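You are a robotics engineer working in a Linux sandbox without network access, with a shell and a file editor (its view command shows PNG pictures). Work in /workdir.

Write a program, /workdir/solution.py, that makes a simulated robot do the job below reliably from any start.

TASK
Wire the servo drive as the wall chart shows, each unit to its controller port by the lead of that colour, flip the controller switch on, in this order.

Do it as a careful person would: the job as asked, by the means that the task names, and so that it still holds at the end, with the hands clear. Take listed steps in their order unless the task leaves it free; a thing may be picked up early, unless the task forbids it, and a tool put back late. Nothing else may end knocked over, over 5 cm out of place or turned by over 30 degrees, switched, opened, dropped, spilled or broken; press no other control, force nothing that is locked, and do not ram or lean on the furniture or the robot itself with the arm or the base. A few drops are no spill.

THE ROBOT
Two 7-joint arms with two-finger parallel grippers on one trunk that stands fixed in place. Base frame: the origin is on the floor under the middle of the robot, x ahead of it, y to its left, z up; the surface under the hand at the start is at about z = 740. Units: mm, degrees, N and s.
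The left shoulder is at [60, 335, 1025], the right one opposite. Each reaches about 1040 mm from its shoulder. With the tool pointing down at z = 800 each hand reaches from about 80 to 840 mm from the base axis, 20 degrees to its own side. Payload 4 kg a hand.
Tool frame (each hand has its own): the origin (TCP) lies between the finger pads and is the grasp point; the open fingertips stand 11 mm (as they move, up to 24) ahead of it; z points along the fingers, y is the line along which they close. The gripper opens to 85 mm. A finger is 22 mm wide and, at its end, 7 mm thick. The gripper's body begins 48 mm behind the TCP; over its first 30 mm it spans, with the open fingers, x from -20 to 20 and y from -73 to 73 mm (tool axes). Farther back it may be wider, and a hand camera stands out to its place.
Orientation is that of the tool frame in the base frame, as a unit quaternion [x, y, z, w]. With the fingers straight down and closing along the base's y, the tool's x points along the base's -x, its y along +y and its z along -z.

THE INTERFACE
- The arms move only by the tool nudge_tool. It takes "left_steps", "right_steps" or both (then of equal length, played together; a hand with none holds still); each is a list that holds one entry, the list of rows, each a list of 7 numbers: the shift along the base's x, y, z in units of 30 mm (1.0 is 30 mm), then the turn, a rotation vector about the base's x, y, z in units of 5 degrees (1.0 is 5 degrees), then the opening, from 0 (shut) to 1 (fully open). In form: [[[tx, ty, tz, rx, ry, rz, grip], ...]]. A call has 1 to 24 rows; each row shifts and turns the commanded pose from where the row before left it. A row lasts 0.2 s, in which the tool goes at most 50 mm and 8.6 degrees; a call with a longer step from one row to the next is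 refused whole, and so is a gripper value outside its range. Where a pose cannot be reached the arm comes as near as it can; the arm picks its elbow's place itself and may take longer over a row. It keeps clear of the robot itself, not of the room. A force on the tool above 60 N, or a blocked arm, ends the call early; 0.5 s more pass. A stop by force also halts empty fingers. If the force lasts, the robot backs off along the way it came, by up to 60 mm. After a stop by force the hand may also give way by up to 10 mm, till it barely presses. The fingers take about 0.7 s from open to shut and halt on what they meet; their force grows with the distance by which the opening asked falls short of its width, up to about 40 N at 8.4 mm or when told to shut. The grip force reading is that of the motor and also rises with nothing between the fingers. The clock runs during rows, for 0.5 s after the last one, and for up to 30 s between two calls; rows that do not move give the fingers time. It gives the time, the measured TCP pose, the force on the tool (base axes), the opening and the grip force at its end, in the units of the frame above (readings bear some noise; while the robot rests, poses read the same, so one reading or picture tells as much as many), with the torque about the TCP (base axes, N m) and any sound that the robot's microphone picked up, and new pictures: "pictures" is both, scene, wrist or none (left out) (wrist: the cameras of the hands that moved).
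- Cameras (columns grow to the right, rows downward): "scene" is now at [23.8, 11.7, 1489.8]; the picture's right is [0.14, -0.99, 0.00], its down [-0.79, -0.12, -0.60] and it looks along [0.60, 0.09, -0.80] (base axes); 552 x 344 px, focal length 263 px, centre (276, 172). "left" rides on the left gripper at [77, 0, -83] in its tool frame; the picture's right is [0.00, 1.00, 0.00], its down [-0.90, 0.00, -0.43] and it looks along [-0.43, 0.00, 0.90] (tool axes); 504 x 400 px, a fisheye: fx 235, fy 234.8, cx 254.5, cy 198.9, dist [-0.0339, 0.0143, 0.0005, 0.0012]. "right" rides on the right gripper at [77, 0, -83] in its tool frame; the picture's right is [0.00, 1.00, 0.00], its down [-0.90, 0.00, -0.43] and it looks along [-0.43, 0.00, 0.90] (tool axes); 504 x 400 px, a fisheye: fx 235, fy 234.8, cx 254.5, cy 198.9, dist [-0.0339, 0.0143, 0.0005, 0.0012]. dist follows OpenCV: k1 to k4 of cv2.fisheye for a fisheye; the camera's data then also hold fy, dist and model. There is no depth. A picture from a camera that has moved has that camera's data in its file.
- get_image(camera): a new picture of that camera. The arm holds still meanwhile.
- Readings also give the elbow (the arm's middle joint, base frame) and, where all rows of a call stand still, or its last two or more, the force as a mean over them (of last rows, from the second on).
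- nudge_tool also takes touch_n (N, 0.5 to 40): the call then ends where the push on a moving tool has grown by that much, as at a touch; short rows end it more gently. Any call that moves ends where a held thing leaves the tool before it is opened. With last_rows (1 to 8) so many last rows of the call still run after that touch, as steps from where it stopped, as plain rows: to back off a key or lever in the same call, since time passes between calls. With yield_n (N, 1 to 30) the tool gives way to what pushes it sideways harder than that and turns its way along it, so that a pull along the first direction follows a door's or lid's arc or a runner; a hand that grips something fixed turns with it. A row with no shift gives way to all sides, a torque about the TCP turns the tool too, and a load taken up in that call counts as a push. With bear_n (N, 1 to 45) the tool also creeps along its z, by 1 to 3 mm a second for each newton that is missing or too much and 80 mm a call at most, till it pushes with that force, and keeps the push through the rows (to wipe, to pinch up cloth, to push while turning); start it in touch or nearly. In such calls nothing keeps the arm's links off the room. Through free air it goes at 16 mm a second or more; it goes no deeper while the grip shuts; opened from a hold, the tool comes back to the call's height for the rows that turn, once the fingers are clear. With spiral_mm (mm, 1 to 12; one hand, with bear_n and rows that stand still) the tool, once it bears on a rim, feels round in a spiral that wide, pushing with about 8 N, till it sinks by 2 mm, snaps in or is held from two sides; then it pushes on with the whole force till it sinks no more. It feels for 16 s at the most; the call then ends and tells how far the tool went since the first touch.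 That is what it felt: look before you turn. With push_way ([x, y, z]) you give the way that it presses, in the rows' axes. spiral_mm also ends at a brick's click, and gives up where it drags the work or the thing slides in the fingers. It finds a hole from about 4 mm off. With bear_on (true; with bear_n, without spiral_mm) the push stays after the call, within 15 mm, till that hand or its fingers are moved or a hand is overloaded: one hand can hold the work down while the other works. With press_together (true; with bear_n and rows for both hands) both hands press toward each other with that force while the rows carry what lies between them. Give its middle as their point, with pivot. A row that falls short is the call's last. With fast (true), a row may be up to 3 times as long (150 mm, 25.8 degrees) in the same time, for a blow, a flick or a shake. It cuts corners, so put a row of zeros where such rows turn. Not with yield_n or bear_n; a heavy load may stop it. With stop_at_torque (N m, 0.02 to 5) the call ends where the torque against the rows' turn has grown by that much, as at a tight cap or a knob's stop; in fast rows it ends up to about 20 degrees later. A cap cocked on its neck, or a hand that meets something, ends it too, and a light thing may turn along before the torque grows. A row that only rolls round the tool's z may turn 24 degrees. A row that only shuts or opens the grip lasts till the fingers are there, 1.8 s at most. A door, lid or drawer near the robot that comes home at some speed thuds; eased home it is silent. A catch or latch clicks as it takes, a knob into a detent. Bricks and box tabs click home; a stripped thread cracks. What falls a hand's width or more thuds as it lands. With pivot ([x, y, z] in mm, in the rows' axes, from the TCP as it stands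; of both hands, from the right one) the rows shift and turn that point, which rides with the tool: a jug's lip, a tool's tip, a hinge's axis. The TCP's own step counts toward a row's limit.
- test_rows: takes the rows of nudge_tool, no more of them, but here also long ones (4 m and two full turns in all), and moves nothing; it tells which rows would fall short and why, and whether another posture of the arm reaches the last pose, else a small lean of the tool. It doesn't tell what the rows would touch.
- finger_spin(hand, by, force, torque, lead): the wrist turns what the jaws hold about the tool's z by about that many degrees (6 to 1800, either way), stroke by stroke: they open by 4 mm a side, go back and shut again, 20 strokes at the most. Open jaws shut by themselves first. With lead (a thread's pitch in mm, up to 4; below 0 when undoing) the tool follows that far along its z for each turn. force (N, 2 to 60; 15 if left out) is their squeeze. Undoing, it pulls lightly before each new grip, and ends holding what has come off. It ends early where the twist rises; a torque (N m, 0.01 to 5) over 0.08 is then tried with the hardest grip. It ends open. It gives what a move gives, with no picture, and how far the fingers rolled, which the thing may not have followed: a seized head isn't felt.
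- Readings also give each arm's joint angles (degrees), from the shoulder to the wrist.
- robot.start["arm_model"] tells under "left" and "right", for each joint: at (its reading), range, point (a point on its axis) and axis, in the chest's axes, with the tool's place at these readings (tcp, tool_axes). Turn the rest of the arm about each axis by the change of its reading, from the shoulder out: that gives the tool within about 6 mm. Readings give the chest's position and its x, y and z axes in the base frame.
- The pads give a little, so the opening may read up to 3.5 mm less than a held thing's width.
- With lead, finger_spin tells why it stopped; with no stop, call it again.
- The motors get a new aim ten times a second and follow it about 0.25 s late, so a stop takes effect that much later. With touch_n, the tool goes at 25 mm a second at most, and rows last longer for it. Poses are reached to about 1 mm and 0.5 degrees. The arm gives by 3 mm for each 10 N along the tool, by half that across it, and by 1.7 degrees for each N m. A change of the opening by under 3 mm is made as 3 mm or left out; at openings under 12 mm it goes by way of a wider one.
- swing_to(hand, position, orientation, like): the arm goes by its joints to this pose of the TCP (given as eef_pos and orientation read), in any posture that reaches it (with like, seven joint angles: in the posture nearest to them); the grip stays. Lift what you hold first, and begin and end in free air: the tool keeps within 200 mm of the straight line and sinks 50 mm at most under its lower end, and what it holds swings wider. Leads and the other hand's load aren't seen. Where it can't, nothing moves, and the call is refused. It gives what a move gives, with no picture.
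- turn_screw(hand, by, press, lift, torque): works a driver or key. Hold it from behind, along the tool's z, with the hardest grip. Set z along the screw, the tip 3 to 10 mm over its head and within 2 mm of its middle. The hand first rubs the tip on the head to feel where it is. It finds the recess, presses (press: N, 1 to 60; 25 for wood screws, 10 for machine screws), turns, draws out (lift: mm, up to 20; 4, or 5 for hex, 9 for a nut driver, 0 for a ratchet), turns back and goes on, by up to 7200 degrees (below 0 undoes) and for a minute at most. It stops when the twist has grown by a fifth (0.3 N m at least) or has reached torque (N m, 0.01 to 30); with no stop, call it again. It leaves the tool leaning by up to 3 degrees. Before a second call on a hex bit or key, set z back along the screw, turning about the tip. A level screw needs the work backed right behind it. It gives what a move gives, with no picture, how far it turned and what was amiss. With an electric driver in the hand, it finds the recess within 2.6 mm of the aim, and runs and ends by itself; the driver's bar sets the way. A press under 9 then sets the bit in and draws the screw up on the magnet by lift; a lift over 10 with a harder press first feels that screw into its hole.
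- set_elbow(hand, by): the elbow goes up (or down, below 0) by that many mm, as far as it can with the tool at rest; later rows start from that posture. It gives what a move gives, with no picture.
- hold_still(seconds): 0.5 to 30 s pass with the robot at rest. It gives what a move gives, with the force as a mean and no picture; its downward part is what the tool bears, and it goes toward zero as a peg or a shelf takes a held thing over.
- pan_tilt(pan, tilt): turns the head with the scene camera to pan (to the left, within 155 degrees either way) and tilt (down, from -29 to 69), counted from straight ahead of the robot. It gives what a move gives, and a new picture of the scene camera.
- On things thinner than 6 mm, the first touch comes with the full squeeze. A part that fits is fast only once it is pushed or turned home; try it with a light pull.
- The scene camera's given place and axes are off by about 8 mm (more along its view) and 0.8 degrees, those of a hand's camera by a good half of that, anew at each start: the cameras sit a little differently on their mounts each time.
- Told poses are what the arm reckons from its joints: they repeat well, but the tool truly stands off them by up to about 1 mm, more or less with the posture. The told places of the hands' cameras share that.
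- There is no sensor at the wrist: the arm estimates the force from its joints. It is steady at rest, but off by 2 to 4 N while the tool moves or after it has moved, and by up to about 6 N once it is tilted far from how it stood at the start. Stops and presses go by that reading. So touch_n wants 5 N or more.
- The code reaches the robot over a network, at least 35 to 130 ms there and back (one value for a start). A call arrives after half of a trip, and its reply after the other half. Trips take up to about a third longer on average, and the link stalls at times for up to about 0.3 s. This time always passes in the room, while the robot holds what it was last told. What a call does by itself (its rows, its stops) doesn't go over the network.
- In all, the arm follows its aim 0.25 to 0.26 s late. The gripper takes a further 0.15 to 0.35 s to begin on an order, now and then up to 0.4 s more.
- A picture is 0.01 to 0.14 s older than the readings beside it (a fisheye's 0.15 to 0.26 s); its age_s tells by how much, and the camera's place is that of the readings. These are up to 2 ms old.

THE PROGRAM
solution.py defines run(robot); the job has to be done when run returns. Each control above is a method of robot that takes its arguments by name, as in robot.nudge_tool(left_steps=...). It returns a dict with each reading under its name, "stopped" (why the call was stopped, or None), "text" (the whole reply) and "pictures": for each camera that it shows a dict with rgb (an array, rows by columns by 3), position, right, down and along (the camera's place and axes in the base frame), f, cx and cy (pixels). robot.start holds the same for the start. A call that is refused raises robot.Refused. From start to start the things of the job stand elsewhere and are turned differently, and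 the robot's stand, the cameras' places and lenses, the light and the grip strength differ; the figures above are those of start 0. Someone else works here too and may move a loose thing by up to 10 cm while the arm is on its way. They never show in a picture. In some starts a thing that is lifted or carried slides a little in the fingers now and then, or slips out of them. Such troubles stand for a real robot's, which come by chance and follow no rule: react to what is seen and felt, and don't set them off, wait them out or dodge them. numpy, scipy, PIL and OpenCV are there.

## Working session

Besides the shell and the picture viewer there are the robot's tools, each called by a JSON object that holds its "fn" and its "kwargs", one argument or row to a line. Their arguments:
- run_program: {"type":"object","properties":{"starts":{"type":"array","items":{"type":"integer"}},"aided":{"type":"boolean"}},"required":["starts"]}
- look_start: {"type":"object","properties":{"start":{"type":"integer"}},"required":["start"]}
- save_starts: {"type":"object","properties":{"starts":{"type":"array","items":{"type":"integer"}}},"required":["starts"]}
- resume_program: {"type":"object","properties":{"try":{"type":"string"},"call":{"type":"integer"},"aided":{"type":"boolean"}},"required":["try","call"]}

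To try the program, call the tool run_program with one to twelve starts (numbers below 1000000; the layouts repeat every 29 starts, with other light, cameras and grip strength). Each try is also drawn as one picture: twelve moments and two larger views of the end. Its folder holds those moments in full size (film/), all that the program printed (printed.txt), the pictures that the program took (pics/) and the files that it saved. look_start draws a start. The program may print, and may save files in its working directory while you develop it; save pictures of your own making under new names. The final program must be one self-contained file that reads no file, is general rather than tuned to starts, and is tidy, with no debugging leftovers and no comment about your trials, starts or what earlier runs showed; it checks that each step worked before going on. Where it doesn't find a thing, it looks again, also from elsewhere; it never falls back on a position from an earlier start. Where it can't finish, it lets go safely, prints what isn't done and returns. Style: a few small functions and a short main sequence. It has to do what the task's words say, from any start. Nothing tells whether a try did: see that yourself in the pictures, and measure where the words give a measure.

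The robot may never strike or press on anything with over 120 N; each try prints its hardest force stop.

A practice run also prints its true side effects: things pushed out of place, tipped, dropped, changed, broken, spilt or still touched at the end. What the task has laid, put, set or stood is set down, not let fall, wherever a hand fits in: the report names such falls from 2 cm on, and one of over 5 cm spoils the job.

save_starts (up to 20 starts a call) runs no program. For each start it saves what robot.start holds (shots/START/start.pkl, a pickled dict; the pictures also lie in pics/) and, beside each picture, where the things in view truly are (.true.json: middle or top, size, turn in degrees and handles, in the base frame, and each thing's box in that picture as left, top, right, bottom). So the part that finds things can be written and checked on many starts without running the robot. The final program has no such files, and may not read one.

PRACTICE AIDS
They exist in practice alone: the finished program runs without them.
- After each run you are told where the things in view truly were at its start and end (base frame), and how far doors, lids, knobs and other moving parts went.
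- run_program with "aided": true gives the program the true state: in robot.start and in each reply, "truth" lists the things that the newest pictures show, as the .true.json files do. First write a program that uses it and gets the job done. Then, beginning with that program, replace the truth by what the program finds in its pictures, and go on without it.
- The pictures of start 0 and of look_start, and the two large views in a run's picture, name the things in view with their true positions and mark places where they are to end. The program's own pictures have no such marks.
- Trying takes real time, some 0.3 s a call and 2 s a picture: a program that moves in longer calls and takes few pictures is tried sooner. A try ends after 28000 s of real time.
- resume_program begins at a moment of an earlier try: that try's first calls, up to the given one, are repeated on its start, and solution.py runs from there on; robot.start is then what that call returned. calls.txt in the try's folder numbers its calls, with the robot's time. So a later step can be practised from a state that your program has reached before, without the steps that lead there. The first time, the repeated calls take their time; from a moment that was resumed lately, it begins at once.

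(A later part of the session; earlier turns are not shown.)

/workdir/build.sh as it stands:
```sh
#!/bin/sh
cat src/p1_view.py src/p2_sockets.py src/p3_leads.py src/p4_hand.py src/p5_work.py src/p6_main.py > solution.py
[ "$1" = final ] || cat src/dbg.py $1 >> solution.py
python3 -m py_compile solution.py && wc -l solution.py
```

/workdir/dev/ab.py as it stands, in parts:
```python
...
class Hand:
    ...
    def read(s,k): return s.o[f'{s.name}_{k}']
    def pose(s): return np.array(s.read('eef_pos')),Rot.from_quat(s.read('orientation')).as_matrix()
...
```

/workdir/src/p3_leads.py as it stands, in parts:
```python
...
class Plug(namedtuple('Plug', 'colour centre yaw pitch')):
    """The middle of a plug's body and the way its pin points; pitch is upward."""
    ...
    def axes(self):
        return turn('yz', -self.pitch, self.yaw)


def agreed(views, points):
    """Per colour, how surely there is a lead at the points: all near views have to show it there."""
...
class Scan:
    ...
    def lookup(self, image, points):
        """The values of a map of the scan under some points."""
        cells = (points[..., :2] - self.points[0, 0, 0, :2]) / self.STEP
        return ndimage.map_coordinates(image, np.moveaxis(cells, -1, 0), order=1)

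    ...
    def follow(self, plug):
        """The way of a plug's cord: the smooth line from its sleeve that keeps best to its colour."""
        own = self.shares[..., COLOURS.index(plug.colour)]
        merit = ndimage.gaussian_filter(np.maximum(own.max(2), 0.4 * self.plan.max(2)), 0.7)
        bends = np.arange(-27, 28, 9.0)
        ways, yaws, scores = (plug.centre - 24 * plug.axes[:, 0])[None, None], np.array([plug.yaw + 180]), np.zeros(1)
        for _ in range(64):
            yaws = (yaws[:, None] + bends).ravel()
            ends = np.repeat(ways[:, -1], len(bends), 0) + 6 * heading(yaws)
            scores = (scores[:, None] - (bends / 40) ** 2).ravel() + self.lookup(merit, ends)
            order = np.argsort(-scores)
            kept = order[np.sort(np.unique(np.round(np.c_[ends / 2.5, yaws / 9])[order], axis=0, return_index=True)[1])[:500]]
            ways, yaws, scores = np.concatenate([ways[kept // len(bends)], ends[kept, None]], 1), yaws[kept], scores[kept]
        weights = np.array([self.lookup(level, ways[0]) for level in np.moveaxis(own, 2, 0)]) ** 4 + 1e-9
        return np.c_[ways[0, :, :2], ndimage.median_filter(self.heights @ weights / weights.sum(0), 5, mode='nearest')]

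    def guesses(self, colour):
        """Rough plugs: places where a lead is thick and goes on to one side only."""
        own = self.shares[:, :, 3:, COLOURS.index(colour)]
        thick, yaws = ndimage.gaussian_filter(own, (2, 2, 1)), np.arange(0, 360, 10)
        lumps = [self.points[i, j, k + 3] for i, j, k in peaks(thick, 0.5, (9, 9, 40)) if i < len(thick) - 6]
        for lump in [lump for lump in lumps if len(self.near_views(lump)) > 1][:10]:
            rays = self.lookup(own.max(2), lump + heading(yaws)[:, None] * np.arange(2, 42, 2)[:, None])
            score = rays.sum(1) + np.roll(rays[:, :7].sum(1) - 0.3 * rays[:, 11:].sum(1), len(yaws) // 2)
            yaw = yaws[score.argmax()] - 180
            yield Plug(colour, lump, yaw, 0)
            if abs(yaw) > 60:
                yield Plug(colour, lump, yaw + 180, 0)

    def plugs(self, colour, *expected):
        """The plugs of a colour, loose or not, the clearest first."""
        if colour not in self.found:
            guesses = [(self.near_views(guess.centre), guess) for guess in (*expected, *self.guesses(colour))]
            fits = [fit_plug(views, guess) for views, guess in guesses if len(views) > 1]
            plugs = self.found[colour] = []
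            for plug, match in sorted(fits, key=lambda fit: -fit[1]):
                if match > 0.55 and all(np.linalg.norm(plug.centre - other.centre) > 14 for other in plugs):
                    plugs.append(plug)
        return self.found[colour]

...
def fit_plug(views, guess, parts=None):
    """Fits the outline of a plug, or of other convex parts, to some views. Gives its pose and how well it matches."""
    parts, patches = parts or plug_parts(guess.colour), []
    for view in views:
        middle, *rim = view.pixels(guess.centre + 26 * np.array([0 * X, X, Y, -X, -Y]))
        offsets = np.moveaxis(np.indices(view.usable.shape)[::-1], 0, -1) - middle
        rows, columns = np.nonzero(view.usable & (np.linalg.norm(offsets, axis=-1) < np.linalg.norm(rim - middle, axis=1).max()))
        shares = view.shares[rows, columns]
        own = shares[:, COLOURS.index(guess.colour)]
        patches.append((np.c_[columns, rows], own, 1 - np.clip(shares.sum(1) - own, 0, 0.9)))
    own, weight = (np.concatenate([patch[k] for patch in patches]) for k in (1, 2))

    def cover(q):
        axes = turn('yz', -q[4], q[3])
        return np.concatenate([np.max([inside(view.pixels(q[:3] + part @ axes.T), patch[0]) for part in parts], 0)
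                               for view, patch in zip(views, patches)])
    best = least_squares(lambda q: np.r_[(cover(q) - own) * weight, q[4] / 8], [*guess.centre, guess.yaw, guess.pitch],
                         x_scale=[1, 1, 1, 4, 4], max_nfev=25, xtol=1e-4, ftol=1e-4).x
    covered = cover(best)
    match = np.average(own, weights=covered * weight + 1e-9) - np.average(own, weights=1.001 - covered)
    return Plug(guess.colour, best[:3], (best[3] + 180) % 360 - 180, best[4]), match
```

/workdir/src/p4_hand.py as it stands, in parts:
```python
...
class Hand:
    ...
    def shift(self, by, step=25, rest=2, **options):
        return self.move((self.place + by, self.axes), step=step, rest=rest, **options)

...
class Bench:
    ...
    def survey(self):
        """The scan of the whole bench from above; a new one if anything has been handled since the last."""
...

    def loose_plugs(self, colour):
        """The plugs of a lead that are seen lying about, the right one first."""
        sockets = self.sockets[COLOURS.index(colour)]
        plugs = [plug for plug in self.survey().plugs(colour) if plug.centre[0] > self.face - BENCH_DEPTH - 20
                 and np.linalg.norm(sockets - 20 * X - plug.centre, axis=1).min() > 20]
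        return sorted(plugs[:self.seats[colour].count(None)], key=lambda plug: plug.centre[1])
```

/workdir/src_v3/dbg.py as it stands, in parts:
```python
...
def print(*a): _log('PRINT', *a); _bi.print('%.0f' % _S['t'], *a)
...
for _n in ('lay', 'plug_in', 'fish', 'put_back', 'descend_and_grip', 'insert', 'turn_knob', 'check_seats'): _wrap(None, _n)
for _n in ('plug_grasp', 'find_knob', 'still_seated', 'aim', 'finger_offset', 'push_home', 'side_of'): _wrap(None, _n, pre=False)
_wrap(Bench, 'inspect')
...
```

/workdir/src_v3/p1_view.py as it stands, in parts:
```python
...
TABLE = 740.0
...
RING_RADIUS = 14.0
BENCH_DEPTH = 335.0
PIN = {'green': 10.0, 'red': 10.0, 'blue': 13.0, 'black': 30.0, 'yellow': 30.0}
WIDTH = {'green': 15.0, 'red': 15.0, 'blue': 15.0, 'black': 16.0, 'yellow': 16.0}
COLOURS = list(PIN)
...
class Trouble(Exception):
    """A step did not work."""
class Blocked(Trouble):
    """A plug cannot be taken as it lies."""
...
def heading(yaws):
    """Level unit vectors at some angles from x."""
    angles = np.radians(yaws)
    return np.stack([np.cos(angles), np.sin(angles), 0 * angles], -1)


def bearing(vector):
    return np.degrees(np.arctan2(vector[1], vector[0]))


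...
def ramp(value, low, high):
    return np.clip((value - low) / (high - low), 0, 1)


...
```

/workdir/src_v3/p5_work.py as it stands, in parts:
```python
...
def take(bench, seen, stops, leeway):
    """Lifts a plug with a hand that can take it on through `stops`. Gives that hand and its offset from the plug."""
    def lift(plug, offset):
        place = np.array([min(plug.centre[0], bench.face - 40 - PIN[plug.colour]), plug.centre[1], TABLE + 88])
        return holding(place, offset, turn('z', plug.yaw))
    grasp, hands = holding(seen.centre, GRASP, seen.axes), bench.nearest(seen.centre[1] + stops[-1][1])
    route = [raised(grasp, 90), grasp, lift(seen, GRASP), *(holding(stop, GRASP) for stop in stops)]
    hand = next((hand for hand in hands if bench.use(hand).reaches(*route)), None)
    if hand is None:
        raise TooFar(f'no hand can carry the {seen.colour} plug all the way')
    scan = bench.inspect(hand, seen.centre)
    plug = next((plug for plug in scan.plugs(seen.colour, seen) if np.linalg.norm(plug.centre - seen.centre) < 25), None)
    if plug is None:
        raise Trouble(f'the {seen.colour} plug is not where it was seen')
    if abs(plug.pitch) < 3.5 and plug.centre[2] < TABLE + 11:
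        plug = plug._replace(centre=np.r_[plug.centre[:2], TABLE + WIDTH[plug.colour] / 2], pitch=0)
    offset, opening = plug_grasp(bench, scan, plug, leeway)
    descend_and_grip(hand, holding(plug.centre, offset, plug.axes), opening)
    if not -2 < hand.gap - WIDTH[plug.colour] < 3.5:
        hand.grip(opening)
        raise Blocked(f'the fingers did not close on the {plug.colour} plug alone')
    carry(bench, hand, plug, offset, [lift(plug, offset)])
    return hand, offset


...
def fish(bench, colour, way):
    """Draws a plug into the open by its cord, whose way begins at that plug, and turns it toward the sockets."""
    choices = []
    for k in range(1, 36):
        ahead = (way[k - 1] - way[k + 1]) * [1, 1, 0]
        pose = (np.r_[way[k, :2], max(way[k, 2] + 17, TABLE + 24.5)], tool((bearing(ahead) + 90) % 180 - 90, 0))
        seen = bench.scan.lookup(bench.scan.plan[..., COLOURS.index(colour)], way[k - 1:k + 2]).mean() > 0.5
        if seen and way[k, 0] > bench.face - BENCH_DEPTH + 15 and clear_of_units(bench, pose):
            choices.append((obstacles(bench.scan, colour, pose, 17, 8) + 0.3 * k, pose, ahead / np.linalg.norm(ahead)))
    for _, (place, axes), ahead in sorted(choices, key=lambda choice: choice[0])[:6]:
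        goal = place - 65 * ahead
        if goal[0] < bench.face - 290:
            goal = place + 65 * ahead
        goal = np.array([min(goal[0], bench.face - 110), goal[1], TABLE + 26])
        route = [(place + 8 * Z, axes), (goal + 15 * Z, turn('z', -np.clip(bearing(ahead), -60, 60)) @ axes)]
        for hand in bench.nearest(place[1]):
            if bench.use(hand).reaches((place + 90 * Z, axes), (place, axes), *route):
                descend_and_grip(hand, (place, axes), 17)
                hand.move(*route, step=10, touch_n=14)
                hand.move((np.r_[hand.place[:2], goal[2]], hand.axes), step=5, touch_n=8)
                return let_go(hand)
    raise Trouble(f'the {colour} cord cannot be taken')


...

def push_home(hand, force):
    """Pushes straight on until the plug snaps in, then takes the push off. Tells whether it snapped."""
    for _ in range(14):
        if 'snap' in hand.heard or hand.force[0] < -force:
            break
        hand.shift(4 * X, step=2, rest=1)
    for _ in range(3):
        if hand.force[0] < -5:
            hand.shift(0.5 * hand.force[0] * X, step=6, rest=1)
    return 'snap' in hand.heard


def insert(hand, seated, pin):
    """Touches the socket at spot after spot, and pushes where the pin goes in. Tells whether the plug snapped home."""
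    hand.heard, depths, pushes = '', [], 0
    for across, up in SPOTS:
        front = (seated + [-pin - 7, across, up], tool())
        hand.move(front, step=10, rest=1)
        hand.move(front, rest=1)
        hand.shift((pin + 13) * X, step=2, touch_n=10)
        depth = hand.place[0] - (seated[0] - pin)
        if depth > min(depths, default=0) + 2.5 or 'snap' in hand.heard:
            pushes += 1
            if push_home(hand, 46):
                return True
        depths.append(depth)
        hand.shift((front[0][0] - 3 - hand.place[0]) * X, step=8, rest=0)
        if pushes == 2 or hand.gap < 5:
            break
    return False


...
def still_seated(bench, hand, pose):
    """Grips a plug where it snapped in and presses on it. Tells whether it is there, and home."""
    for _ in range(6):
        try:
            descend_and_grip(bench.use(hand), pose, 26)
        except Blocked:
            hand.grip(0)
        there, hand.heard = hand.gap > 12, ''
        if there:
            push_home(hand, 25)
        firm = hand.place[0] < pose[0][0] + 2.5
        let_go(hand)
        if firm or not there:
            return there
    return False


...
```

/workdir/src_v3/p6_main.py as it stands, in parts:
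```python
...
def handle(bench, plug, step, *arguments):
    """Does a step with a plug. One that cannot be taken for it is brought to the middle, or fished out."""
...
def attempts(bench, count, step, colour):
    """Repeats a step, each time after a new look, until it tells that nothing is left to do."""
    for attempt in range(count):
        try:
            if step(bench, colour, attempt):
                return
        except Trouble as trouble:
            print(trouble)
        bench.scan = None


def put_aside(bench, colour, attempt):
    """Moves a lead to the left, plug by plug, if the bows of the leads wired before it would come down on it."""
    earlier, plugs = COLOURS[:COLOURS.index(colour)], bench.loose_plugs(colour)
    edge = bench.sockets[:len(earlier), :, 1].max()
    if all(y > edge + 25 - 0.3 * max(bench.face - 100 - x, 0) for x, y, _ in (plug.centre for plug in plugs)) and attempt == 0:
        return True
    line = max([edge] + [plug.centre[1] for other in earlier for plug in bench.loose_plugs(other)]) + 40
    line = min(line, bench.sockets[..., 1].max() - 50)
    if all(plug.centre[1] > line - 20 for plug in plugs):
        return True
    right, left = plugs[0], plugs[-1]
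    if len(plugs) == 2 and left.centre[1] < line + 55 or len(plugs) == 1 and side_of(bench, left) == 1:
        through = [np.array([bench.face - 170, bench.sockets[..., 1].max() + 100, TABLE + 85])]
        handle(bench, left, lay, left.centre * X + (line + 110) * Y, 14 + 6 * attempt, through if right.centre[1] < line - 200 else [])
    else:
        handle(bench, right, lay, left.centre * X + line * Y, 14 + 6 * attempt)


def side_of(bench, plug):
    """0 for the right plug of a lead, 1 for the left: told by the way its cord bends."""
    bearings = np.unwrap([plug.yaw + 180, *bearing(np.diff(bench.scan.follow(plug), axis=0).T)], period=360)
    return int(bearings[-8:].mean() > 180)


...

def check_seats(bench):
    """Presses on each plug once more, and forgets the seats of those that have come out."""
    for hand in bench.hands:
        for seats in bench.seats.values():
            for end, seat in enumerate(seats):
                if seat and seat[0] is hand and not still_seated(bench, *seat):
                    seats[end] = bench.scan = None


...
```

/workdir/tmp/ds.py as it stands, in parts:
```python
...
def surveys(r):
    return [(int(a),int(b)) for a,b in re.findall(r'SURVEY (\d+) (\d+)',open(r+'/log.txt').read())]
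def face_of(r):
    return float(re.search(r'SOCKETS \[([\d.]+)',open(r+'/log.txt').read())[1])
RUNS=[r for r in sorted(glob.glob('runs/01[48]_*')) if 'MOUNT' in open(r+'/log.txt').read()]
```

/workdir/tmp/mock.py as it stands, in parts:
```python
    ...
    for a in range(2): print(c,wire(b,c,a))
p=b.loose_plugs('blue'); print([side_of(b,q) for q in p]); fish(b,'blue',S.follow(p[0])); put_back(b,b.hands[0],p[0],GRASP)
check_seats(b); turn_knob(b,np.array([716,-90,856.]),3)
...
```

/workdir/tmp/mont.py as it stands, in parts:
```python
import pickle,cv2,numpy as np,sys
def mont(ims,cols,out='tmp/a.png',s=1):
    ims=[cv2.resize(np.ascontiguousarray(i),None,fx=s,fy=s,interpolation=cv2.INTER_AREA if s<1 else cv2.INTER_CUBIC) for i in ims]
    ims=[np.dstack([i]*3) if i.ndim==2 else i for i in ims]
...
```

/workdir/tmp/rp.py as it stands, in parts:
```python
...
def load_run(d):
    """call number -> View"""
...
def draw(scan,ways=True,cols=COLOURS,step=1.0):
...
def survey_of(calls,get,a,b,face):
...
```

```bash
cd /workdir && python3 - <<'E'
import glob,re
for r in sorted(glob.glob('runs/01[4-8]_*')):
    L=open(r+'/log.txt').read().split('\n')
    for i,l in enumerate(L):
        if '> fish' in l:
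            out=[]
            for m in L[i+1:i+40]:
                if 'SURVEY' in m or '! fish' in m: 
                    if '! fish' in m: out.append(m.split('! fish')[1])
                    break
                if '> descend' in m: out.append(re.search(r'\[.*?\]',m)[0])
                g=re.search(r' \. [lr] \[(.*?)\].* F \[(.*?)\] gap ([\d.]+)',m)
                if g and out and float(g[3])<14: out.append('z%s g%s'%(g[1].split(',')[2].strip(),g[3]))
            print(r[5:],l.split()[0],l.split('(')[1].split()[0],*out)
E
```

```text
014_start100 613 red  the red cord cannot be taken
014_start100 753 red  the red cord cannot be taken
014_start100 846 blue [361.2 129.4 764.5] z765.1 g3.2 z780.5 g2.9 z765.9 g2.9
014_start100 895 blue  the blue cord cannot be taken
014_start100 1102 blue  the blue cord cannot be taken
014_start100 1231 blue [ 506.8 -228.6  764.5]  the fingers met something on their way down
014_start100 1324 black [545.4  21.1 764.5] z764.7 g2.5 z780.8 g2.5 z773.4 g2.5
014_start100 1369 black  the black cord cannot be taken
014_start100 1403 black [527.4  31.  766.5] z766.3 g2.5 z780.5 g2.5 z766.6 g2.5
014_start100 1438 black [407.6  89.4 764.5] z764.5 g2.9 z780.7 g2.9 z766.7 g2.9
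014_start100 1633 yellow [479.7 244.4 764.5] z764.6 g7.9 z780.4 g7.9 z766.2 g7.9
014_start100 2261 red  the red cord cannot be taken
014_start100 2405 red  the red cord cannot be taken
014_start101 290 red [538.1  -3.9 764.5] z764.1 g3.1 z780.6 g3.1 z766.2 g3.1
014_start102 247 red [604.1 175.1 764.5] z765.0 g7.6 z780.3 g7.6 z766.1 g7.6
014_start103 83 black [ 576.9 -151.6  798.3] z798.0 g0.0 z781.9 g0.0 z765.1 g0.0
014_start103 129 black  the black cord cannot be taken
014_start103 167 black  the black cord cannot be taken
014_start103 206 black [ 578.  -158.6  792.4] z792.2 g0.0 z781.5 g0.0 z765.9 g0.0
014_start103 252 black  the black cord cannot be taken
014_start103 290 black  the black cord cannot be taken
014_start103 707 red [498.1   4.1 766.8] z766.6 g3.2 z781.5 g3.2 z766.1 g3.2
014_start103 756 red  the red cord cannot be taken
014_start103 851 red [521.   -3.4 766.9] z767.4 g6.8 z781.0 g6.8 z766.6 g6.8
014_start103 1219 black  the black cord cannot be taken
014_start103 1256 black  the black cord cannot be taken
014_start103 1294 black  the black cord cannot be taken
014_start103 1331 black  the black cord cannot be taken
014_start103 1369 black  the black cord cannot be taken
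014_start103 1406 black  the black cord cannot be taken
014_start103 1444 black  the black cord cannot be taken
014_start103 2454 black [ 463.9 -212.   764.5] z767.8 g5.9 z770.7 g0.0 z765.2 g0.0
014_start103 2503 black [ 447.9 -221.4  764.5] z764.4 g0.0 z781.1 g0.0 z766.2 g0.0
014_start104 742 red [438.9 -21.3 765.9] z764.9 g3.2 z781.1 g3.2 z765.7 g3.2
014_start104 794 red [389.9  58.3 782.8] z782.8 g2.4 z781.8 g2.4 z768.0 g2.4
014_start104 900 red  the red cord cannot be taken
014_start104 1001 blue [564.7  89.4 764.5]  the fingers met something on their way down
014_start104 1044 blue [563.4  90.2 768.9]  the fingers met something on their way down
014_start104 1085 blue [555.5  81.9 766.5] z766.7 g2.4 z780.5 g2.4 z766.6 g2.4
014_start104 1324 black [523.5   8.1 790.9] z791.3 g2.4 z781.5 g2.4 z769.9 g2.4
014_start104 1479 yellow [493.7 151.1 764.5] z764.9 g6.4 z781.0 g6.4 z766.0 g6.4
014_start104 2020 red [546.8  18.2 788.2] z788.4 g2.8 z781.4 g2.8 z769.0 g2.8
014_start104 2061 red  the red cord cannot be taken
014_start104 2089 red  the red cord cannot be takenTraceback (most recent call last):
  File "<stdin>", line 3, in <module>
FileNotFoundError: [Errno 2] No such file or directory: 'runs/015_start100/log.txt'
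```

```bash
cd /workdir && cat > tmp/fishes.py <<'E'
import glob,re,sys
for r in sorted(glob.glob('runs/'+sys.argv[1]+'/log.txt')):
    L=open(r).read().split('\n')
    for i,l in enumerate(L):
        if '> fish' in l:
            out=[]
            for m in L[i+1:i+40]:
                if 'SURVEY' in m or '! fish' in m: 
                    if '! fish' in m: out.append(m.split('! fish')[1])
                    break
                if '> descend' in m: out.append(re.search(r'\[.*?\]',m)[0])
                g=re.search(r' \. [lr] \[(.*?)\].* F \[(.*?)\] gap ([\d.]+)',m)
                if g and out and float(g[3])<14: out.append('z%s g%s'%(g[1].split(',')[2].strip(),g[3]))
            print(r[5:-8],l.split()[0],l.split('(')[1].split()[0],*out)
E
python3 tmp/fishes.py '018_*'
```

```text
018_start106 797 black [532.3 223.9 772.7] z772.9 g3.2 z780.6 g3.2 z767.7 g3.2
018_start109 524 blue [ 514.1 -108.8  764.5] z764.9 g2.4 z780.3 g2.4 z766.0 g2.4
018_start109 580 blue [ 476.5 -102.1  764.5] z764.8 g3.2 z781.0 g3.2 z765.7 g3.2
018_start109 766 black [ 514.5 -150.7  786.1] z787.0 g0.0 z781.1 g0.0 z768.0 g0.0
018_start109 822 black [ 515.3 -135.5  775. ] z775.3 g2.4 z780.6 g2.4 z768.0 g2.4
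018_start109 867 black [498.4 -65.6 764.5] z764.9 g3.6 z778.0 g3.6 z766.8 g3.6
018_start109 1025 black [607.5  10.4 764.5] z764.5 g2.7 z780.8 g2.7 z765.7 g2.7
018_start109 1070 black [599.3  34.5 775.1] z775.5 g2.4 z781.0 g2.4 z766.4 g2.4
018_start109 1333 black  the black cord cannot be taken
018_start109 1367 black  the black cord cannot be taken
018_start109 1402 black  the black cord cannot be taken
018_start109 1437 black  the black cord cannot be taken
018_start109 1472 black  the black cord cannot be taken
018_start109 1507 black  the black cord cannot be taken
018_start109 1542 black  the black cord cannot be taken
018_start110 633 blue [582.9  20.5 764.5] z767.5 g1.6 z780.2 g0.3 z770.9 g0.3
018_start110 689 blue [576.3  21.7 764.5] z767.8 g0.0 z779.6 g0.0 z766.6 g0.0
018_start110 744 blue [599.3 181.  764.5] z765.3 g2.4 z780.6 g2.4 z767.3 g2.4
018_start110 862 blue [613.  102.3 764.6] z765.2 g2.7 z780.1 g2.7 z766.5 g2.7
018_start110 1111 yellow [499.  161.7 764.5] z764.4 g7.6 z781.5 g7.6 z765.7 g7.6
018_start111 340 red [441.8 200.2 764.5] z765.2 g7.6 z781.1 g7.6 z765.2 g7.6
018_start112 535 red [387.9 -20.7 764.5] z767.6 g0.0 z777.6 g0.0 z766.0 g0.0
018_start112 596 red [382.2 -31.1 764.5] z767.6 g0.0 z780.5 g0.0 z767.7 g0.0
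018_start112 658 red [491.7 -47.7 764.7]  the fingers met something on their way down
018_start112 1122 black [439.1 145.7 769.6] z769.7 g2.9 z780.9 g2.9 z768.2 g2.9
018_start112 1311 yellow [464.  100.1 764.5] z764.4 g2.4 z780.6 g2.4 z766.2 g2.4
018_start113 162 black [453.9  78.5 769.2] z769.8 g6.8 z781.5 g6.8 z768.6 g6.8
018_start114 407 blue [350.3  93.9 764.5] z764.7 g3.2 z781.0 g3.2 z766.0 g3.2
018_start114 590 black [384.8 266.2 764.5] z765.5 g2.9 z780.6 g2.9 z765.7 g2.9
018_start114 647 black [361.3 236.7 764.5] z765.2 g3.2 z780.3 g3.2 z766.2 g3.2
018_start114 754 black [394.6  47.6 764.5] z764.1 g3.2 z781.4 g3.2 z766.6 g3.2
018_start115 224 green [ 607.4 -294.5  764.5] z764.1 g8.3 z780.9 g8.3 z765.6 g8.3
018_start133 162 green [358.5  45.3 767. ] z767.0 g2.4 z781.7 g2.4 z770.6 g2.4
018_start133 377 red [440.4  56.3 767.4] z767.8 g2.4 z780.9 g2.4 z767.3 g2.4
018_start133 931 black [526.3 -39.4 779. ] z778.9 g2.4 z783.5 g2.4 z768.4 g2.4
018_start133 976 black [513.1 -30.3 771.9] z771.9 g2.4 z782.5 g2.4 z766.2 g2.4
018_start133 1022 black [485.6 -25.5 765.9] z766.1 g2.4 z781.2 g2.4 z767.3 g2.4
018_start133 1067 black [452.8  34.  764.5] z765.0 g2.4 z780.8 g2.4 z766.3 g2.4
```

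```bash
cd /workdir && cat tmp/rp.py; W=200 ./lg 018_start109 | grep -E 'SURVEY|fish' | sed -n '20,34p'
```

```text
import glob,json,re,pickle,sys,os,time
sys.path.insert(0,'tmp')
from mont import mont
exec(''.join(open(f).read() for f in sorted(glob.glob('src/p[1-6]*.py'))))
np.set_printoptions(precision=1,suppress=True,linewidth=200)
def load_run(d):
    """call number -> View"""
    M={m[0]:np.array(eval(m[1])) for m in re.findall(r'MOUNT (\w+) (\[.*?\])',open(d+'/log.txt').read())}
    calls=[int(l.split()[0]) for l in open(d+'/calls.txt') if 'get_image' in l]
    fs=sorted((f for f in glob.glob(d+'/pics/*.png') if not os.path.basename(f).startswith('000')),key=lambda f:int(os.path.basename(f).split('_')[0]))
    def get(c):
        f=fs[calls.index(c)]; p=json.load(open(f[:-3]+'json')); p['rgb']=cv2.imread(f)[...,::-1]
        v=View(p,M.get(f.split('_')[-1][:-4],np.zeros(6))); v.file=f; return v
    return calls,get
def mosaic(views,x0,x1,y0,y1,z=744,step=1.0):
    P=grid(np.arange(x1,x0,-step),np.arange(y1,y0,-step),z)
    best=np.full(P.shape[:2],1e9); im=np.zeros(P.shape,np.float32)
    for v in views:
        s=v.sample(v.rgb,P); d=np.linalg.norm(P-v.origin,axis=-1); d[np.isnan(s[...,0])]=1e10
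        s=s/np.nanmedian(s.reshape(-1,3),0)*170
        m=d<best; im[m]=s[m]; best[m]=d[m]
    return im.clip(0,255).astype(np.uint8)
RGB={'green':(0,255,0),'red':(255,0,90),'blue':(0,200,255),'black':(255,0,255),'yellow':(255,120,0)}
def draw(scan,ways=True,cols=COLOURS,step=1.0):
    lo,hi=scan.points[0,0,0],scan.points[-1,-1,0]
    im=np.ascontiguousarray(mosaic(scan.views,lo[0],hi[0],lo[1],hi[1],746,step))
    P=lambda p:(int(round((hi[1]-p[1])/step)),int(round((hi[0]-p[0])/step)))
    for c in cols:
        for p in scan.plugs(c):
            u=p.axes[:,0]; cv2.arrowedLine(im,P(p.centre-15*u),P(p.centre+28*u),RGB[c],1,cv2.LINE_AA,tipLength=.25)
        if ways and scan.plugs(c):
            for q in scan.follow(scan.plugs(c)[0]): cv2.circle(im,P(q),1,RGB[c],-1)
    return im
def survey_of(calls,get,a,b,face):
    V=[get(c) for c in calls if a<c<=b]; ys=[v.origin[1] for v in V]
    return Scan(V,(face-440,min(ys)-30),(face-2,max(ys)+30))
 912 1080.4 SURVEY 877 912 black -120,38,6/-42 | yellow -78,248,9/37 -81,379,9/31
1025 1226.4 SURVEY 990 1025 black | yellow -77,249,8/35 -80,379,8/31
1025 1226.4 > fish (black way[613.4 9.5 745.4]..[645.1 170.4 786.8])
1070 1276.8 SURVEY 1034 1070 black | yellow -77,249,8/36 -81,379,9/31
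1070 1276.8 > fish (black way[605.2 35.5 758. ]..[645.1 170.4 785.4])
1116 1328.5 SURVEY 1080 1116 black | yellow -77,249,9/36 -81,379,9/31
1178 1396.9 SURVEY 1143 1178 black | yellow -69,252,8/-7
1333 1627.4 SURVEY 1297 1333 black 
1333 1627.4 > fish (black way[682.8 460.5 759.1]..[645.1 170.4 785.4])
1333 1627.4 ! fish the black cord cannot be taken
1367 1657.2 SURVEY 1333 1367 black 
1367 1657.2 > fish (black way[666.4 464.2 759.1]..[645.1 170.4 785.4])
1367 1657.2 ! fish the black cord cannot be taken
1402 1689.1 SURVEY 1367 1402 black 
1402 1689.1 > fish (black way[669.2 458.7 759.1]..[645.1 170.4 786.3])
```

```bash
cd /workdir && cat > tmp/t1.py <<'E'
exec(open('tmp/ds.py').read())
r='runs/018_start109'; calls,get=load_run(r); f=face_of(r); print(f)
ims=[]
for a,b in ((990,1025),(1297,1333)):
    sc=survey_of(calls,get,a,b,f); im=draw(sc,False,['black']); lo,hi=sc.points[0,0,0],sc.points[-1,-1,0]
    P=lambda p:(int(round((hi[1]-p[1]))),int(round((hi[0]-p[0]))))
    for q in sc.follow(Plug('black',np.array([f-15,170.4,786]),0,0)): cv2.circle(im,P(q),1,(0,255,0),-1)
    pl=cv2.resize((sc.plan[::-1,::-1,3]*255).astype(np.uint8),im.shape[1::-1])
    ims+= [im[:340],np.dstack([pl]*3)[:340]]
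w=min(i.shape[1] for i in ims)
cv2.imwrite('tmp/a.png',np.vstack([i[:,:w] for i in ims])[...,::-1])
E
python3 tmp/t1.py
```

```text
684.1
```

View /workdir/tmp/a.png

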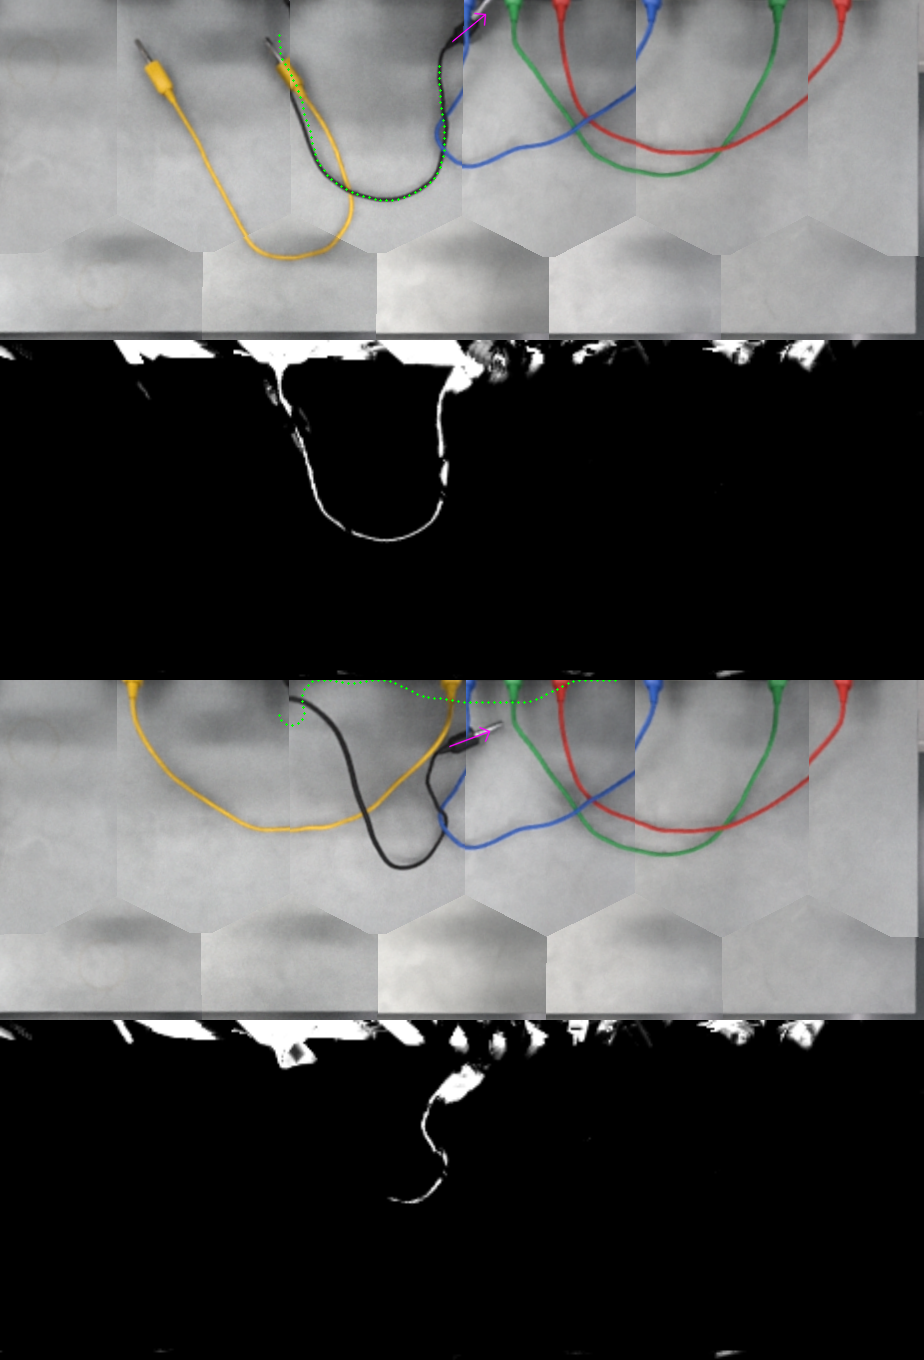

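```bash
cd /workdir && python3 - <<'E'
def sub(f,a,b):
    s=open(f).read(); assert s.count(a)==1,(f,a,s.count(a)); open(f,'w').write(s.replace(a,b))
sub('src/p3_leads.py','''0.4 * self.plan.max(2)), 0.7)
''','''0.4 * self.plan.max(2)), 0.7)
        merit[-12:] = 0
''')
sub('src/p3_leads.py','''    return Plug(guess.colour, best[:3], (best[3] + 180) % 360 - 180, best[4]), match
''','''    return Plug(guess.colour, best[:3], (best[3] + 180) % 360 - 180, best[4]), match


def judge_plug(views, guess):
    """Fits a plug. It matches less if its colour goes on where the bare pin should be."""
    plug, match = fit_plug(views, guess)
    pin = plug.centre + plug.axes[:, 0] * np.arange(18, 25)[:, None]
    return plug, match - 0.25 * ramp(agreed(views, pin)[..., COLOURS.index(plug.colour)].mean(), 0.2, 0.8)
''')
sub('src/p3_leads.py','fits = [fit_plug(views, guess) for','fits = [judge_plug(views, guess) for')
E
./build.sh
cat > tmp/ev4.py <<'E'
import os; os.environ['OMP_NUM_THREADS']=os.environ['OPENBLAS_NUM_THREADS']='1'
exec(open('tmp/ds.py').read()); cv2.setNumThreads(1)
from multiprocessing import Pool
def job(a):
    r,k=a; calls,get=load_run(r); f=face_of(r); a,b=surveys(r)[k]
    L=open(r+'/log.txt').read(); ys=np.array(re.search(r'SOCKETS \[.*?\] \[(.*?)\]',L)[1].split(),float).reshape(5,2)
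    sc=survey_of(calls,get,a,b,f); s='%s %d '%(r[-3:],k)
    for i,c in enumerate(COLOURS):
        S=np.c_[[f-15]*2,ys[i],[786]*2]
        A=sc.plugs(c); P=[p for p in A if p.centre[0]>f-355 and np.linalg.norm(S-5*X-p.centre,axis=1).min()>20]
        seated=[Plug(c,q,0,0) for q in S if sc.lookup(sc.plan[...,i],(q-[[25,0,0],[35,0,0]])).mean()>0.3] if len(P)==1 else []
        s+='| %s%d '%(c[:3],len(P))
        pairs=[(P[0],P[1]),(P[1],P[0])] if len(P)==2 else [(seated[0],P[0])] if len(seated)==1 else []
        for p,q in pairs:
            w=sc.follow(p); d=(w[-1]-q.centre)@q.axes
            s+='%s%.0f,%.0f '%('S' if seated else '',d[0],d[1])
    return s
J=[(r,k) for r in RUNS if r[-3:] in('106','108','110','111','112','113','114','115','129','133') for k in (0,5,8)]
with Pool(2) as pool:
    for s in pool.imap(job,J): print(s,flush=True)
E
timeout 570 python3 tmp/ev4.py
```

```text
988 solution.py
106 0 | gre2 -55,-1 -56,-0 | red2 -55,-0 -54,0 | blu2 -56,-1 -55,1 | bla2 -56,0 -56,-1 | yel2 -56,-1 -57,0 
106 5 | gre1 S-50,-1 | red2 -52,1 -50,0 | blu2 -56,-3 -56,-1 | bla2 -55,-2 -54,-4 | yel2 -56,1 -57,-0 
106 8 | gre0 | red0 | blu2 -55,-0 -54,1 | bla2 -57,-5 -54,-5 | yel2 -56,2 -56,-2 
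108 0 | gre2 -55,-0 -55,-1 | red2 -55,1 -54,-0 | blu2 -56,0 -56,-0 | bla2 -55,-0 -56,-1 | yel2 -56,-0 -56,0 
108 5 | gre0 | red1 S-56,-12 | blu2 -57,1 -57,-4 | bla2 -52,-3 -53,-1 | yel2 -55,1 -55,0 
108 8 | gre0 | red0 | blu1 S-52,1 | bla2 -53,0 -52,-3 | yel2 -55,0 -55,-0 
110 0 | gre2 -53,-1 -53,-0 | red2 -55,1 -55,0 | blu2 -55,0 -55,1 | bla2 -55,0 -55,1 | yel2 -55,0 -55,1 
110 5 | gre1 S-48,-0 | red2 -55,0 -55,1 | blu2 -47,-53 -56,1 | bla2 -53,8 -54,-6 | yel2 -56,-0 -55,1 
110 8 | gre0 | red1 S-51,-2 | blu2 -55,-3 -58,-2 | bla2 -56,-2 -54,-8 | yel2 -56,1 -56,-1 
111 0 | gre2 -54,-2 -55,-1 | red2 -54,0 -55,0 | blu2 -52,-0 -51,0 | bla2 -55,0 -55,-1 | yel2 -55,0 -56,-0 
111 5 | gre0 | red2 -37,-71 -56,9 | blu2 -52,0 -52,1 | bla2 -55,0 -53,-6 | yel2 -55,0 -55,-0 
111 8 | gre0 | red0 | blu1 S-50,1 | bla2 -55,0 -54,-8 | yel2 -56,-1 -55,0 
112 0 | gre2 -54,-1 -55,0 | red2 -55,-1 -55,-0 | blu2 -58,-0 -59,0 | bla2 -56,0 -55,1 | yel2 -59,0 -60,-2 
112 5 | gre2 -54,-0 -54,0 | red2 49,-35 238,-236 | blu2 -58,0 -59,1 | bla2 -54,-3 -54,0 | yel2 -59,0 -57,-1 
112 8 | gre0 | red2 -55,23 -54,5 | blu2 -58,-0 -57,1 | bla2 -70,31 -53,-4 | yel2 -56,0 -57,-1 
113 0 | gre2 -53,0 -53,1 | red2 -54,1 -53,-0 | blu2 -55,1 -55,0 | bla2 -55,1 -55,1 | yel2 -55,0 -54,0 
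113 5 | gre0 | red2 -55,-2 -55,1 | blu2 -56,0 -56,-0 | bla2 -54,-0 -54,-4 | yel2 -55,1 -55,0 
113 8 | gre0 | red0 | blu1 S-53,1 | bla2 -55,-0 -54,-5 | yel2 -56,-0 -56,1 
114 0 | gre2 -48,-0 -48,0 | red2 -56,1 -56,1 | blu2 -58,1 -58,-1 | bla2 -55,-0 -54,-2 | yel2 -55,-0 -55,-0 
114 5 | gre0 | red0 | blu2 -57,1 -57,1 | bla2 -54,-3 -55,3 | yel2 -55,-1 -55,-1 
114 8 | gre0 | red0 | blu0 | bla2 -53,-5 -54,2 | yel2 -56,-0 -56,-1 
115 0 | gre2 -54,0 -54,0 | red2 -53,-0 -53,0 | blu2 -55,0 -55,0 | bla2 -56,2 -57,0 | yel2 -56,0 -57,-0 
115 5 | gre0 | red2 -51,1 -52,-0 | blu2 -55,1 -55,0 | bla1 | yel2 -57,-0 -56,-0 
115 8 | gre0 | red0 | blu1 S-50,-1 | bla2 -53,1 -52,-3 | yel2 -56,-0 -56,-1 
129 0 | gre2 -57,1 -57,-1 | red2 -56,0 -56,1 | blu2 -57,1 -56,0 | bla2 -56,1 -57,0 | yel2 -55,0 -55,-1 
129 5 | gre1 S-52,-1 | red2 -55,0 -55,1 | blu2 -57,1 -57,0 | bla2 -57,1 -57,0 | yel2 -56,-0 -57,0 
129 8 | gre0 | red0 | blu2 -58,1 -59,-2 | bla2 -56,1 -55,1 | yel2 -56,0 -56,0 
133 0 | gre2 -48,1 -49,0 | red2 -55,-0 -54,0 | blu2 -54,0 -55,1 | bla2 -56,0 -57,-1 | yel2 -57,1 -57,0 
133 5 | gre0 | red2 -49,42 -56,-1 | blu2 -53,-0 -53,0 | bla2 -54,-6 -55,-1 | yel2 -56,0 -57,1 
133 8 | gre0 | red1 | blu2 -42,1 -49,0 | bla1 | yel2 -56,0 -56,-1 
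```

```bash
cd /workdir && python3 - <<'E'
import glob,re,numpy as np
ok=[]
for r in sorted(glob.glob('runs/01[48]_*/log.txt')):
    L=open(r).read().split('\n'); sx=None
    for i,l in enumerate(L):
        m=re.search(r'> insert \(\w+ \[ *([\d.]+).*\] ([\d.]+)\)',l)
        if m: sx=float(m[1]); pin=m[2]; xs=[]
        elif '< insert' in l: sx=None
        elif sx:
            g=re.search(r' \. [lr] \[(.*?),.* F \[(.*?),.*gap ([\d.]+)',l)
            if g: xs.append((round(float(g[1])-sx,1),float(g[2]),'snap' in l))
            if 'push_home' in l:
                if 'True' in l:
                    k=next(k for k,x in enumerate(xs) if x[2]); ok.append((xs[k-1][0],xs[k][0],xs[k-1][1]))
                else: print(r[5:-8],pin,'failed',xs[-9:])
ok=np.array(ok); print(len(ok),np.percentile(ok,[0,5,50,95,99,100],axis=0)); print(ok[ok[:,0]>2])
E
```

```text
014_start100 13.0 failed [(-5.6, -30.0, False), (-4.6, -30.0, False), (-4.1, -30.3, False), (-3.7, -30.7, False), (-3.4, -32.0, False), (-3.2, -3.3, False), (-3.2, -10.0, False), (-3.1, -17.1, False), (-3.3, -2.1, False)]
014_start104 30.0 failed [(11.2, -24.8, False), (11.4, -33.4, False), (11.6, -39.6, False), (11.8, -41.2, False), (12.0, -42.6, False), (12.2, -42.4, False), (12.5, -42.8, False), (11.2, -29.1, False), (10.7, -2.9, False)]
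014_start104 30.0 failed [(11.7, -39.9, False), (11.9, -40.8, False), (12.2, -41.5, False), (12.5, -41.8, False), (12.8, -41.6, False), (12.9, -3.8, False), (13.2, -10.5, False), (13.4, -16.9, False), (12.9, -0.9, False)]
018_start109 30.0 failed [(-18.4, -37.9, False), (-17.7, -38.0, False), (-16.9, -38.2, False), (-15.9, -38.2, False), (-15.4, -38.7, False), (-14.6, -38.6, False), (-13.3, -2.4, False), (-13.3, -9.6, False), (-13.4, 2.1, False)]
018_start109 30.0 failed [(-9.8, -23.5, False), (-6.7, -23.2, False), (-4.6, -25.8, False), (7.9, -18.0, False), (8.1, -24.8, False), (8.3, -33.0, False), (8.4, -37.1, False), (7.7, -7.6, False), (7.5, -2.9, False)]
018_start112 10.0 failed [(1.3, -37.4, False), (3.3, -37.4, False), (12.6, -34.7, False), (12.9, -38.0, False), (13.1, -39.1, False), (13.3, -41.7, False), (13.5, -43.0, False), (12.5, -22.8, False), (12.0, -3.2, False)]
018_start112 10.0 failed [(12.6, -35.9, False), (12.8, -37.8, False), (13.4, -39.2, False), (13.7, -42.2, False), (13.9, -43.8, False), (13.9, -43.2, False), (14.2, -2.5, False), (14.4, -9.7, False), (14.2, -0.5, False)]
018_start113 30.0 failed [(-8.2, -37.0, False), (-5.4, -37.1, False), (4.7, -27.8, False), (5.8, -31.7, False), (5.9, -39.1, False), (6.1, -43.1, False), (6.4, -43.3, False), (5.8, -12.9, False), (5.5, -2.8, False)]
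018_start133 10.0 failed [(7.1, -41.6, False), (7.3, -41.8, False), (7.5, -42.0, False), (7.7, -42.3, False), (8.0, -42.2, False), (8.3, -42.1, False), (7.1, -41.0, False), (6.2, -5.4, False), (6.1, -2.6, False)]
147 [[-12.     -3.8   -31.4  ]
 [ -6.64   -2.4   -23.37 ]
 [ -3.9    -0.3   -13.7  ]
 [ -1.      2.1    -7.68 ]
 [  0.6     3.816  -4.292]
 [  2.6     5.8    -2.9  ]]
[[  2.6   5.8 -25.9]]
```

```bash
cd /workdir && python3 - <<'E'
def sub(f,a,b):
    s=open(f).read(); assert s.count(a)==1,(f,a,s.count(a)); open(f,'w').write(s.replace(a,b))
sub('src/p1_view.py','BENCH_DEPTH = 335.0\n','BENCH_DEPTH = 335.0\nCORD_LENGTH = 414.0\n')
sub('src/p3_leads.py','for _ in range(64):','for _ in range(int(CORD_LENGTH / 6)):')
sub('src/p3_leads.py','''    def guesses(self, colour):''','''    def far_end(self, plug):
        """Where the plug at the other end of a plug's cord has to lie."""
        way = self.follow(plug)
        yaw = bearing(way[-1] - way[-5])
        return Plug(plug.colour, np.r_[way[-1, :2], TABLE + 8] + 25 * heading(yaw), yaw, 0)

    def guesses(self, colour):''')
s=open('src/p4_hand.py').read(); i=s.index('    def loose_plugs')
open('src/p4_hand.py','w').write(s[:i]+'''    def loose_plugs(self, colour):
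        """The plugs of a lead that lie about, the right one first. One that is hidden is traced by its cord."""
        scan, seats, homes = self.survey(), self.seats[colour], self.sockets[COLOURS.index(colour)] - 15 * X
        plugs = [plug for plug in scan.plugs(colour) if plug.centre[0] > self.face - BENCH_DEPTH - 20
                 and np.linalg.norm(homes - 5 * X - plug.centre, axis=1).min() > 20]
        known = plugs + [Plug(colour, home, 0, 0) for home, seat in zip(homes, seats) if seat]
        if len(known) == 1:
            plugs.append(scan.far_end(known[0]))
        return sorted(plugs[:seats.count(None)], key=lambda plug: plug.centre[1])
''')
sub('src/p5_work.py','''        raise Trouble(f'the {seen.colour} plug is not where it was seen')
''','''        bench.scan = None
        if any(np.linalg.norm(plug.centre - seen.centre) < 25 for plug in bench.loose_plugs(seen.colour)):
            raise Blocked(f'the {seen.colour} plug is not clear to see')
        raise Trouble(f'the {seen.colour} plug is no longer where it was')
''')
sub('src/p5_work.py','way[k, 2] + 17','way[k, 2] + 14')
sub('src/p5_work.py','''def push_home(hand, force):
    """Pushes straight on until the plug snaps in, then takes the push off. Tells whether it snapped."""
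    for _ in range(14):
        if 'snap' in hand.heard or hand.force[0] < -force:''','''def push_home(hand, seated, force):
    """Pushes on until the plug snaps in or slides in the fingers, then takes the push off. Tells whether it snapped."""
    for _ in range(14):
        if 'snap' in hand.heard or hand.force[0] < -force or hand.place[0] > seated[0] + 5:''')
sub('src/p5_work.py','''            if push_home(hand, 46):
                return True
        depths.append(depth)
        hand.shift((front[0][0] - 3 - hand.place[0]) * X, step=8, rest=0)
        if pushes == 2 or hand.gap < 5:''','''            if push_home(hand, seated, 46):
                return True
        depths.append(depth)
        slid = hand.place[0] > seated[0] + 4 or hand.gap < 5
        hand.shift((front[0][0] - 3 - hand.place[0]) * X, step=8, rest=0)
        if pushes == 2 or slid:''')
sub('src/p5_work.py','push_home(hand, 25)','push_home(hand, pose[0], 25)')
s=open('src/p6_main.py').read(); i=s.index('def put_aside'); j=s.index('def check_seats')
open('src/p6_main.py','w').write(s[:i]+'''def both_ends(bench, colour):
    """The right and the left loose plug of a lead: twice the same if only one is loose."""
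    plugs = bench.loose_plugs(colour)
    if not plugs:
        raise Trouble(f'the {colour} lead was not found')
    return plugs[0], plugs[-1]


def put_aside(bench, colour, attempt):
    """Moves a lead to the left, plug by plug, if the bows of the leads wired before it would come down on it."""
    index, (right, left) = COLOURS.index(colour), both_ends(bench, colour)
    edge, left_end = bench.sockets[:index, :, 1].max(), bench.sockets[..., 1].max()
    if attempt == 0 and all(y > edge + 25 - 0.3 * max(bench.face - 100 - x, 0) for x, y, _ in (right.centre, left.centre)):
        return True
    line = max([edge] + [plug.centre[1] for other in COLOURS[:index] for plug in bench.loose_plugs(other)]) + 40
    line = min(line, left_end - 50, bench.sockets[index, 1, 1] + 190)
    if right.centre[1] > line - 20:
        return True
    if left.centre[1] < line + 55:
        via = [np.array([bench.face - 170, left_end + 100, TABLE + 85])] if right.centre[1] < line - 200 else []
        handle(bench, left, lay, left.centre * X + (line + 110) * Y, 14 + 6 * attempt, via)
    else:
        handle(bench, right, lay, left.centre * X + line * Y, 14 + 6 * attempt)


def wire(bench, colour, attempt):
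    """Seats the next plug of a lead: the one with which the lead neither crosses itself nor is dragged far."""
    seats, sockets = bench.seats[colour], bench.sockets[COLOURS.index(colour)]
    if all(seats):
        return True
    right, left = plugs = both_ends(bench, colour)
    costs = [np.linalg.norm(sockets[0] - left.centre) + 500 * (sockets[0, 1] > left.centre[1] - 45),
             np.linalg.norm(sockets[1] - right.centre) + 500 * (sockets[1, 1] < right.centre[1] + 45)]
    end = seats.index(None) if any(seats) else np.argsort(costs)[attempt % 3 // 2]
    handle(bench, plugs[end], plug_in, end, 14 + 6 * attempt)


'''+s[j:])
sub('src/dbg.py',", 'push_home', 'side_of')",", 'push_home')")
sub('tmp/mock.py',"print([side_of(b,q) for q in p]); ","print(S.far_end(p[0]),p[1]); ")
E
./build.sh && python3 tmp/mock.py; grep -h 'SURVEY' runs/018_start1{10,14,33,11}/log.txt | awk 'NR%6==1' | cut -c1-250 | head -20
```

```text
995 solution.py
yellow True
black None
blue True
red None
green None
green None
red None
red None
Plug(colour='blue', centre=array([546.2, 175.1, 748. ]), yaw=np.float64(1.1148340481259245), pitch=0) Plug(colour='blue', centre=array([549. , 175.5, 747. ]), yaw=np.float64(0.9013685070721067), pitch=np.float64(0.2553407032026757))
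the switch was not found
  94  109.3  SURVEY 58 94 green -195,-206,6/10 -213,-96,6/7 | red -60,-97,7/8 -101,15,7/7 | blue -50,168,9/36 -114,257,9/36 | black -132,-147,4/-6 -121,-38,4/-4 | yellow -169,332,8/6 -181,441,8/7
 443  564.8  SURVEY 408 443 red -148,363,8/5 -103,472,8/1 | blue -76,146,9/10 -31,155,9/43 | black -104,172,7/-19 -120,406,6/-4 | yellow -178,271,8/-24 -182,441,8/7
 789  966.5  SURVEY 753 789 blue -72,91,8/23 -31,150,10/81 | black -93,173,7/69 -143,210,6/46 | yellow -210,119,9/56 -178,132,9/75
1156 1382.9  SURVEY 1120 1156 yellow -170,48,7/32 -203,130,9/50
 334  423.2  SURVEY 299 334 red -157,78,12/88 | blue -137,50,6/-22 -136,191,7/-4 | black -100,350,7/4 | yellow -137,309,8/21 -176,412,8/21
 692  827.6  SURVEY 656 692 black -195,236,8/13 | yellow -148,228,7/5 -176,412,8/21
 151  197.5  SURVEY 115 151 green -212,-212,8/-47 -189,104,10/0 | red -123,61,10/-45 | blue -94,187,8/33 -161,275,8/30 | black -89,424,9/2 | yellow -93,370,9/-11 -73,478,10/-10
 562  682.9  SURVEY 527 562 red -78,-30,14/114 | blue -100,165,9/112 -154,174,10/82 | black -110,378,10/59 | yellow -95,350,9/-9 -73,478,9/-10
 867  986.1  SURVEY 832 867 red  | black -110,378,10/59 | yellow -95,350,10/-9 -73,478,10/-10
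1175 1342.8  SURVEY 1140 1175 red -97,-108,9/-69 | yellow -95,350,9/-11 -73,478,10/-10
 268  361.3  SURVEY 233 268 green -147,-302,7/-75 | red -101,136,12/-17 | blue -201,94,9/39 -218,143,9/15 | black -84,186,7/1 -93,296,7/-30 | yellow -140,350,8/-17 -108,455,8/-16
 627  814.8  SURVEY 592 627 black -88,186,7/-0 -93,296,6/-31 | yellow -140,350,8/-17 -109,455,8/-17
```

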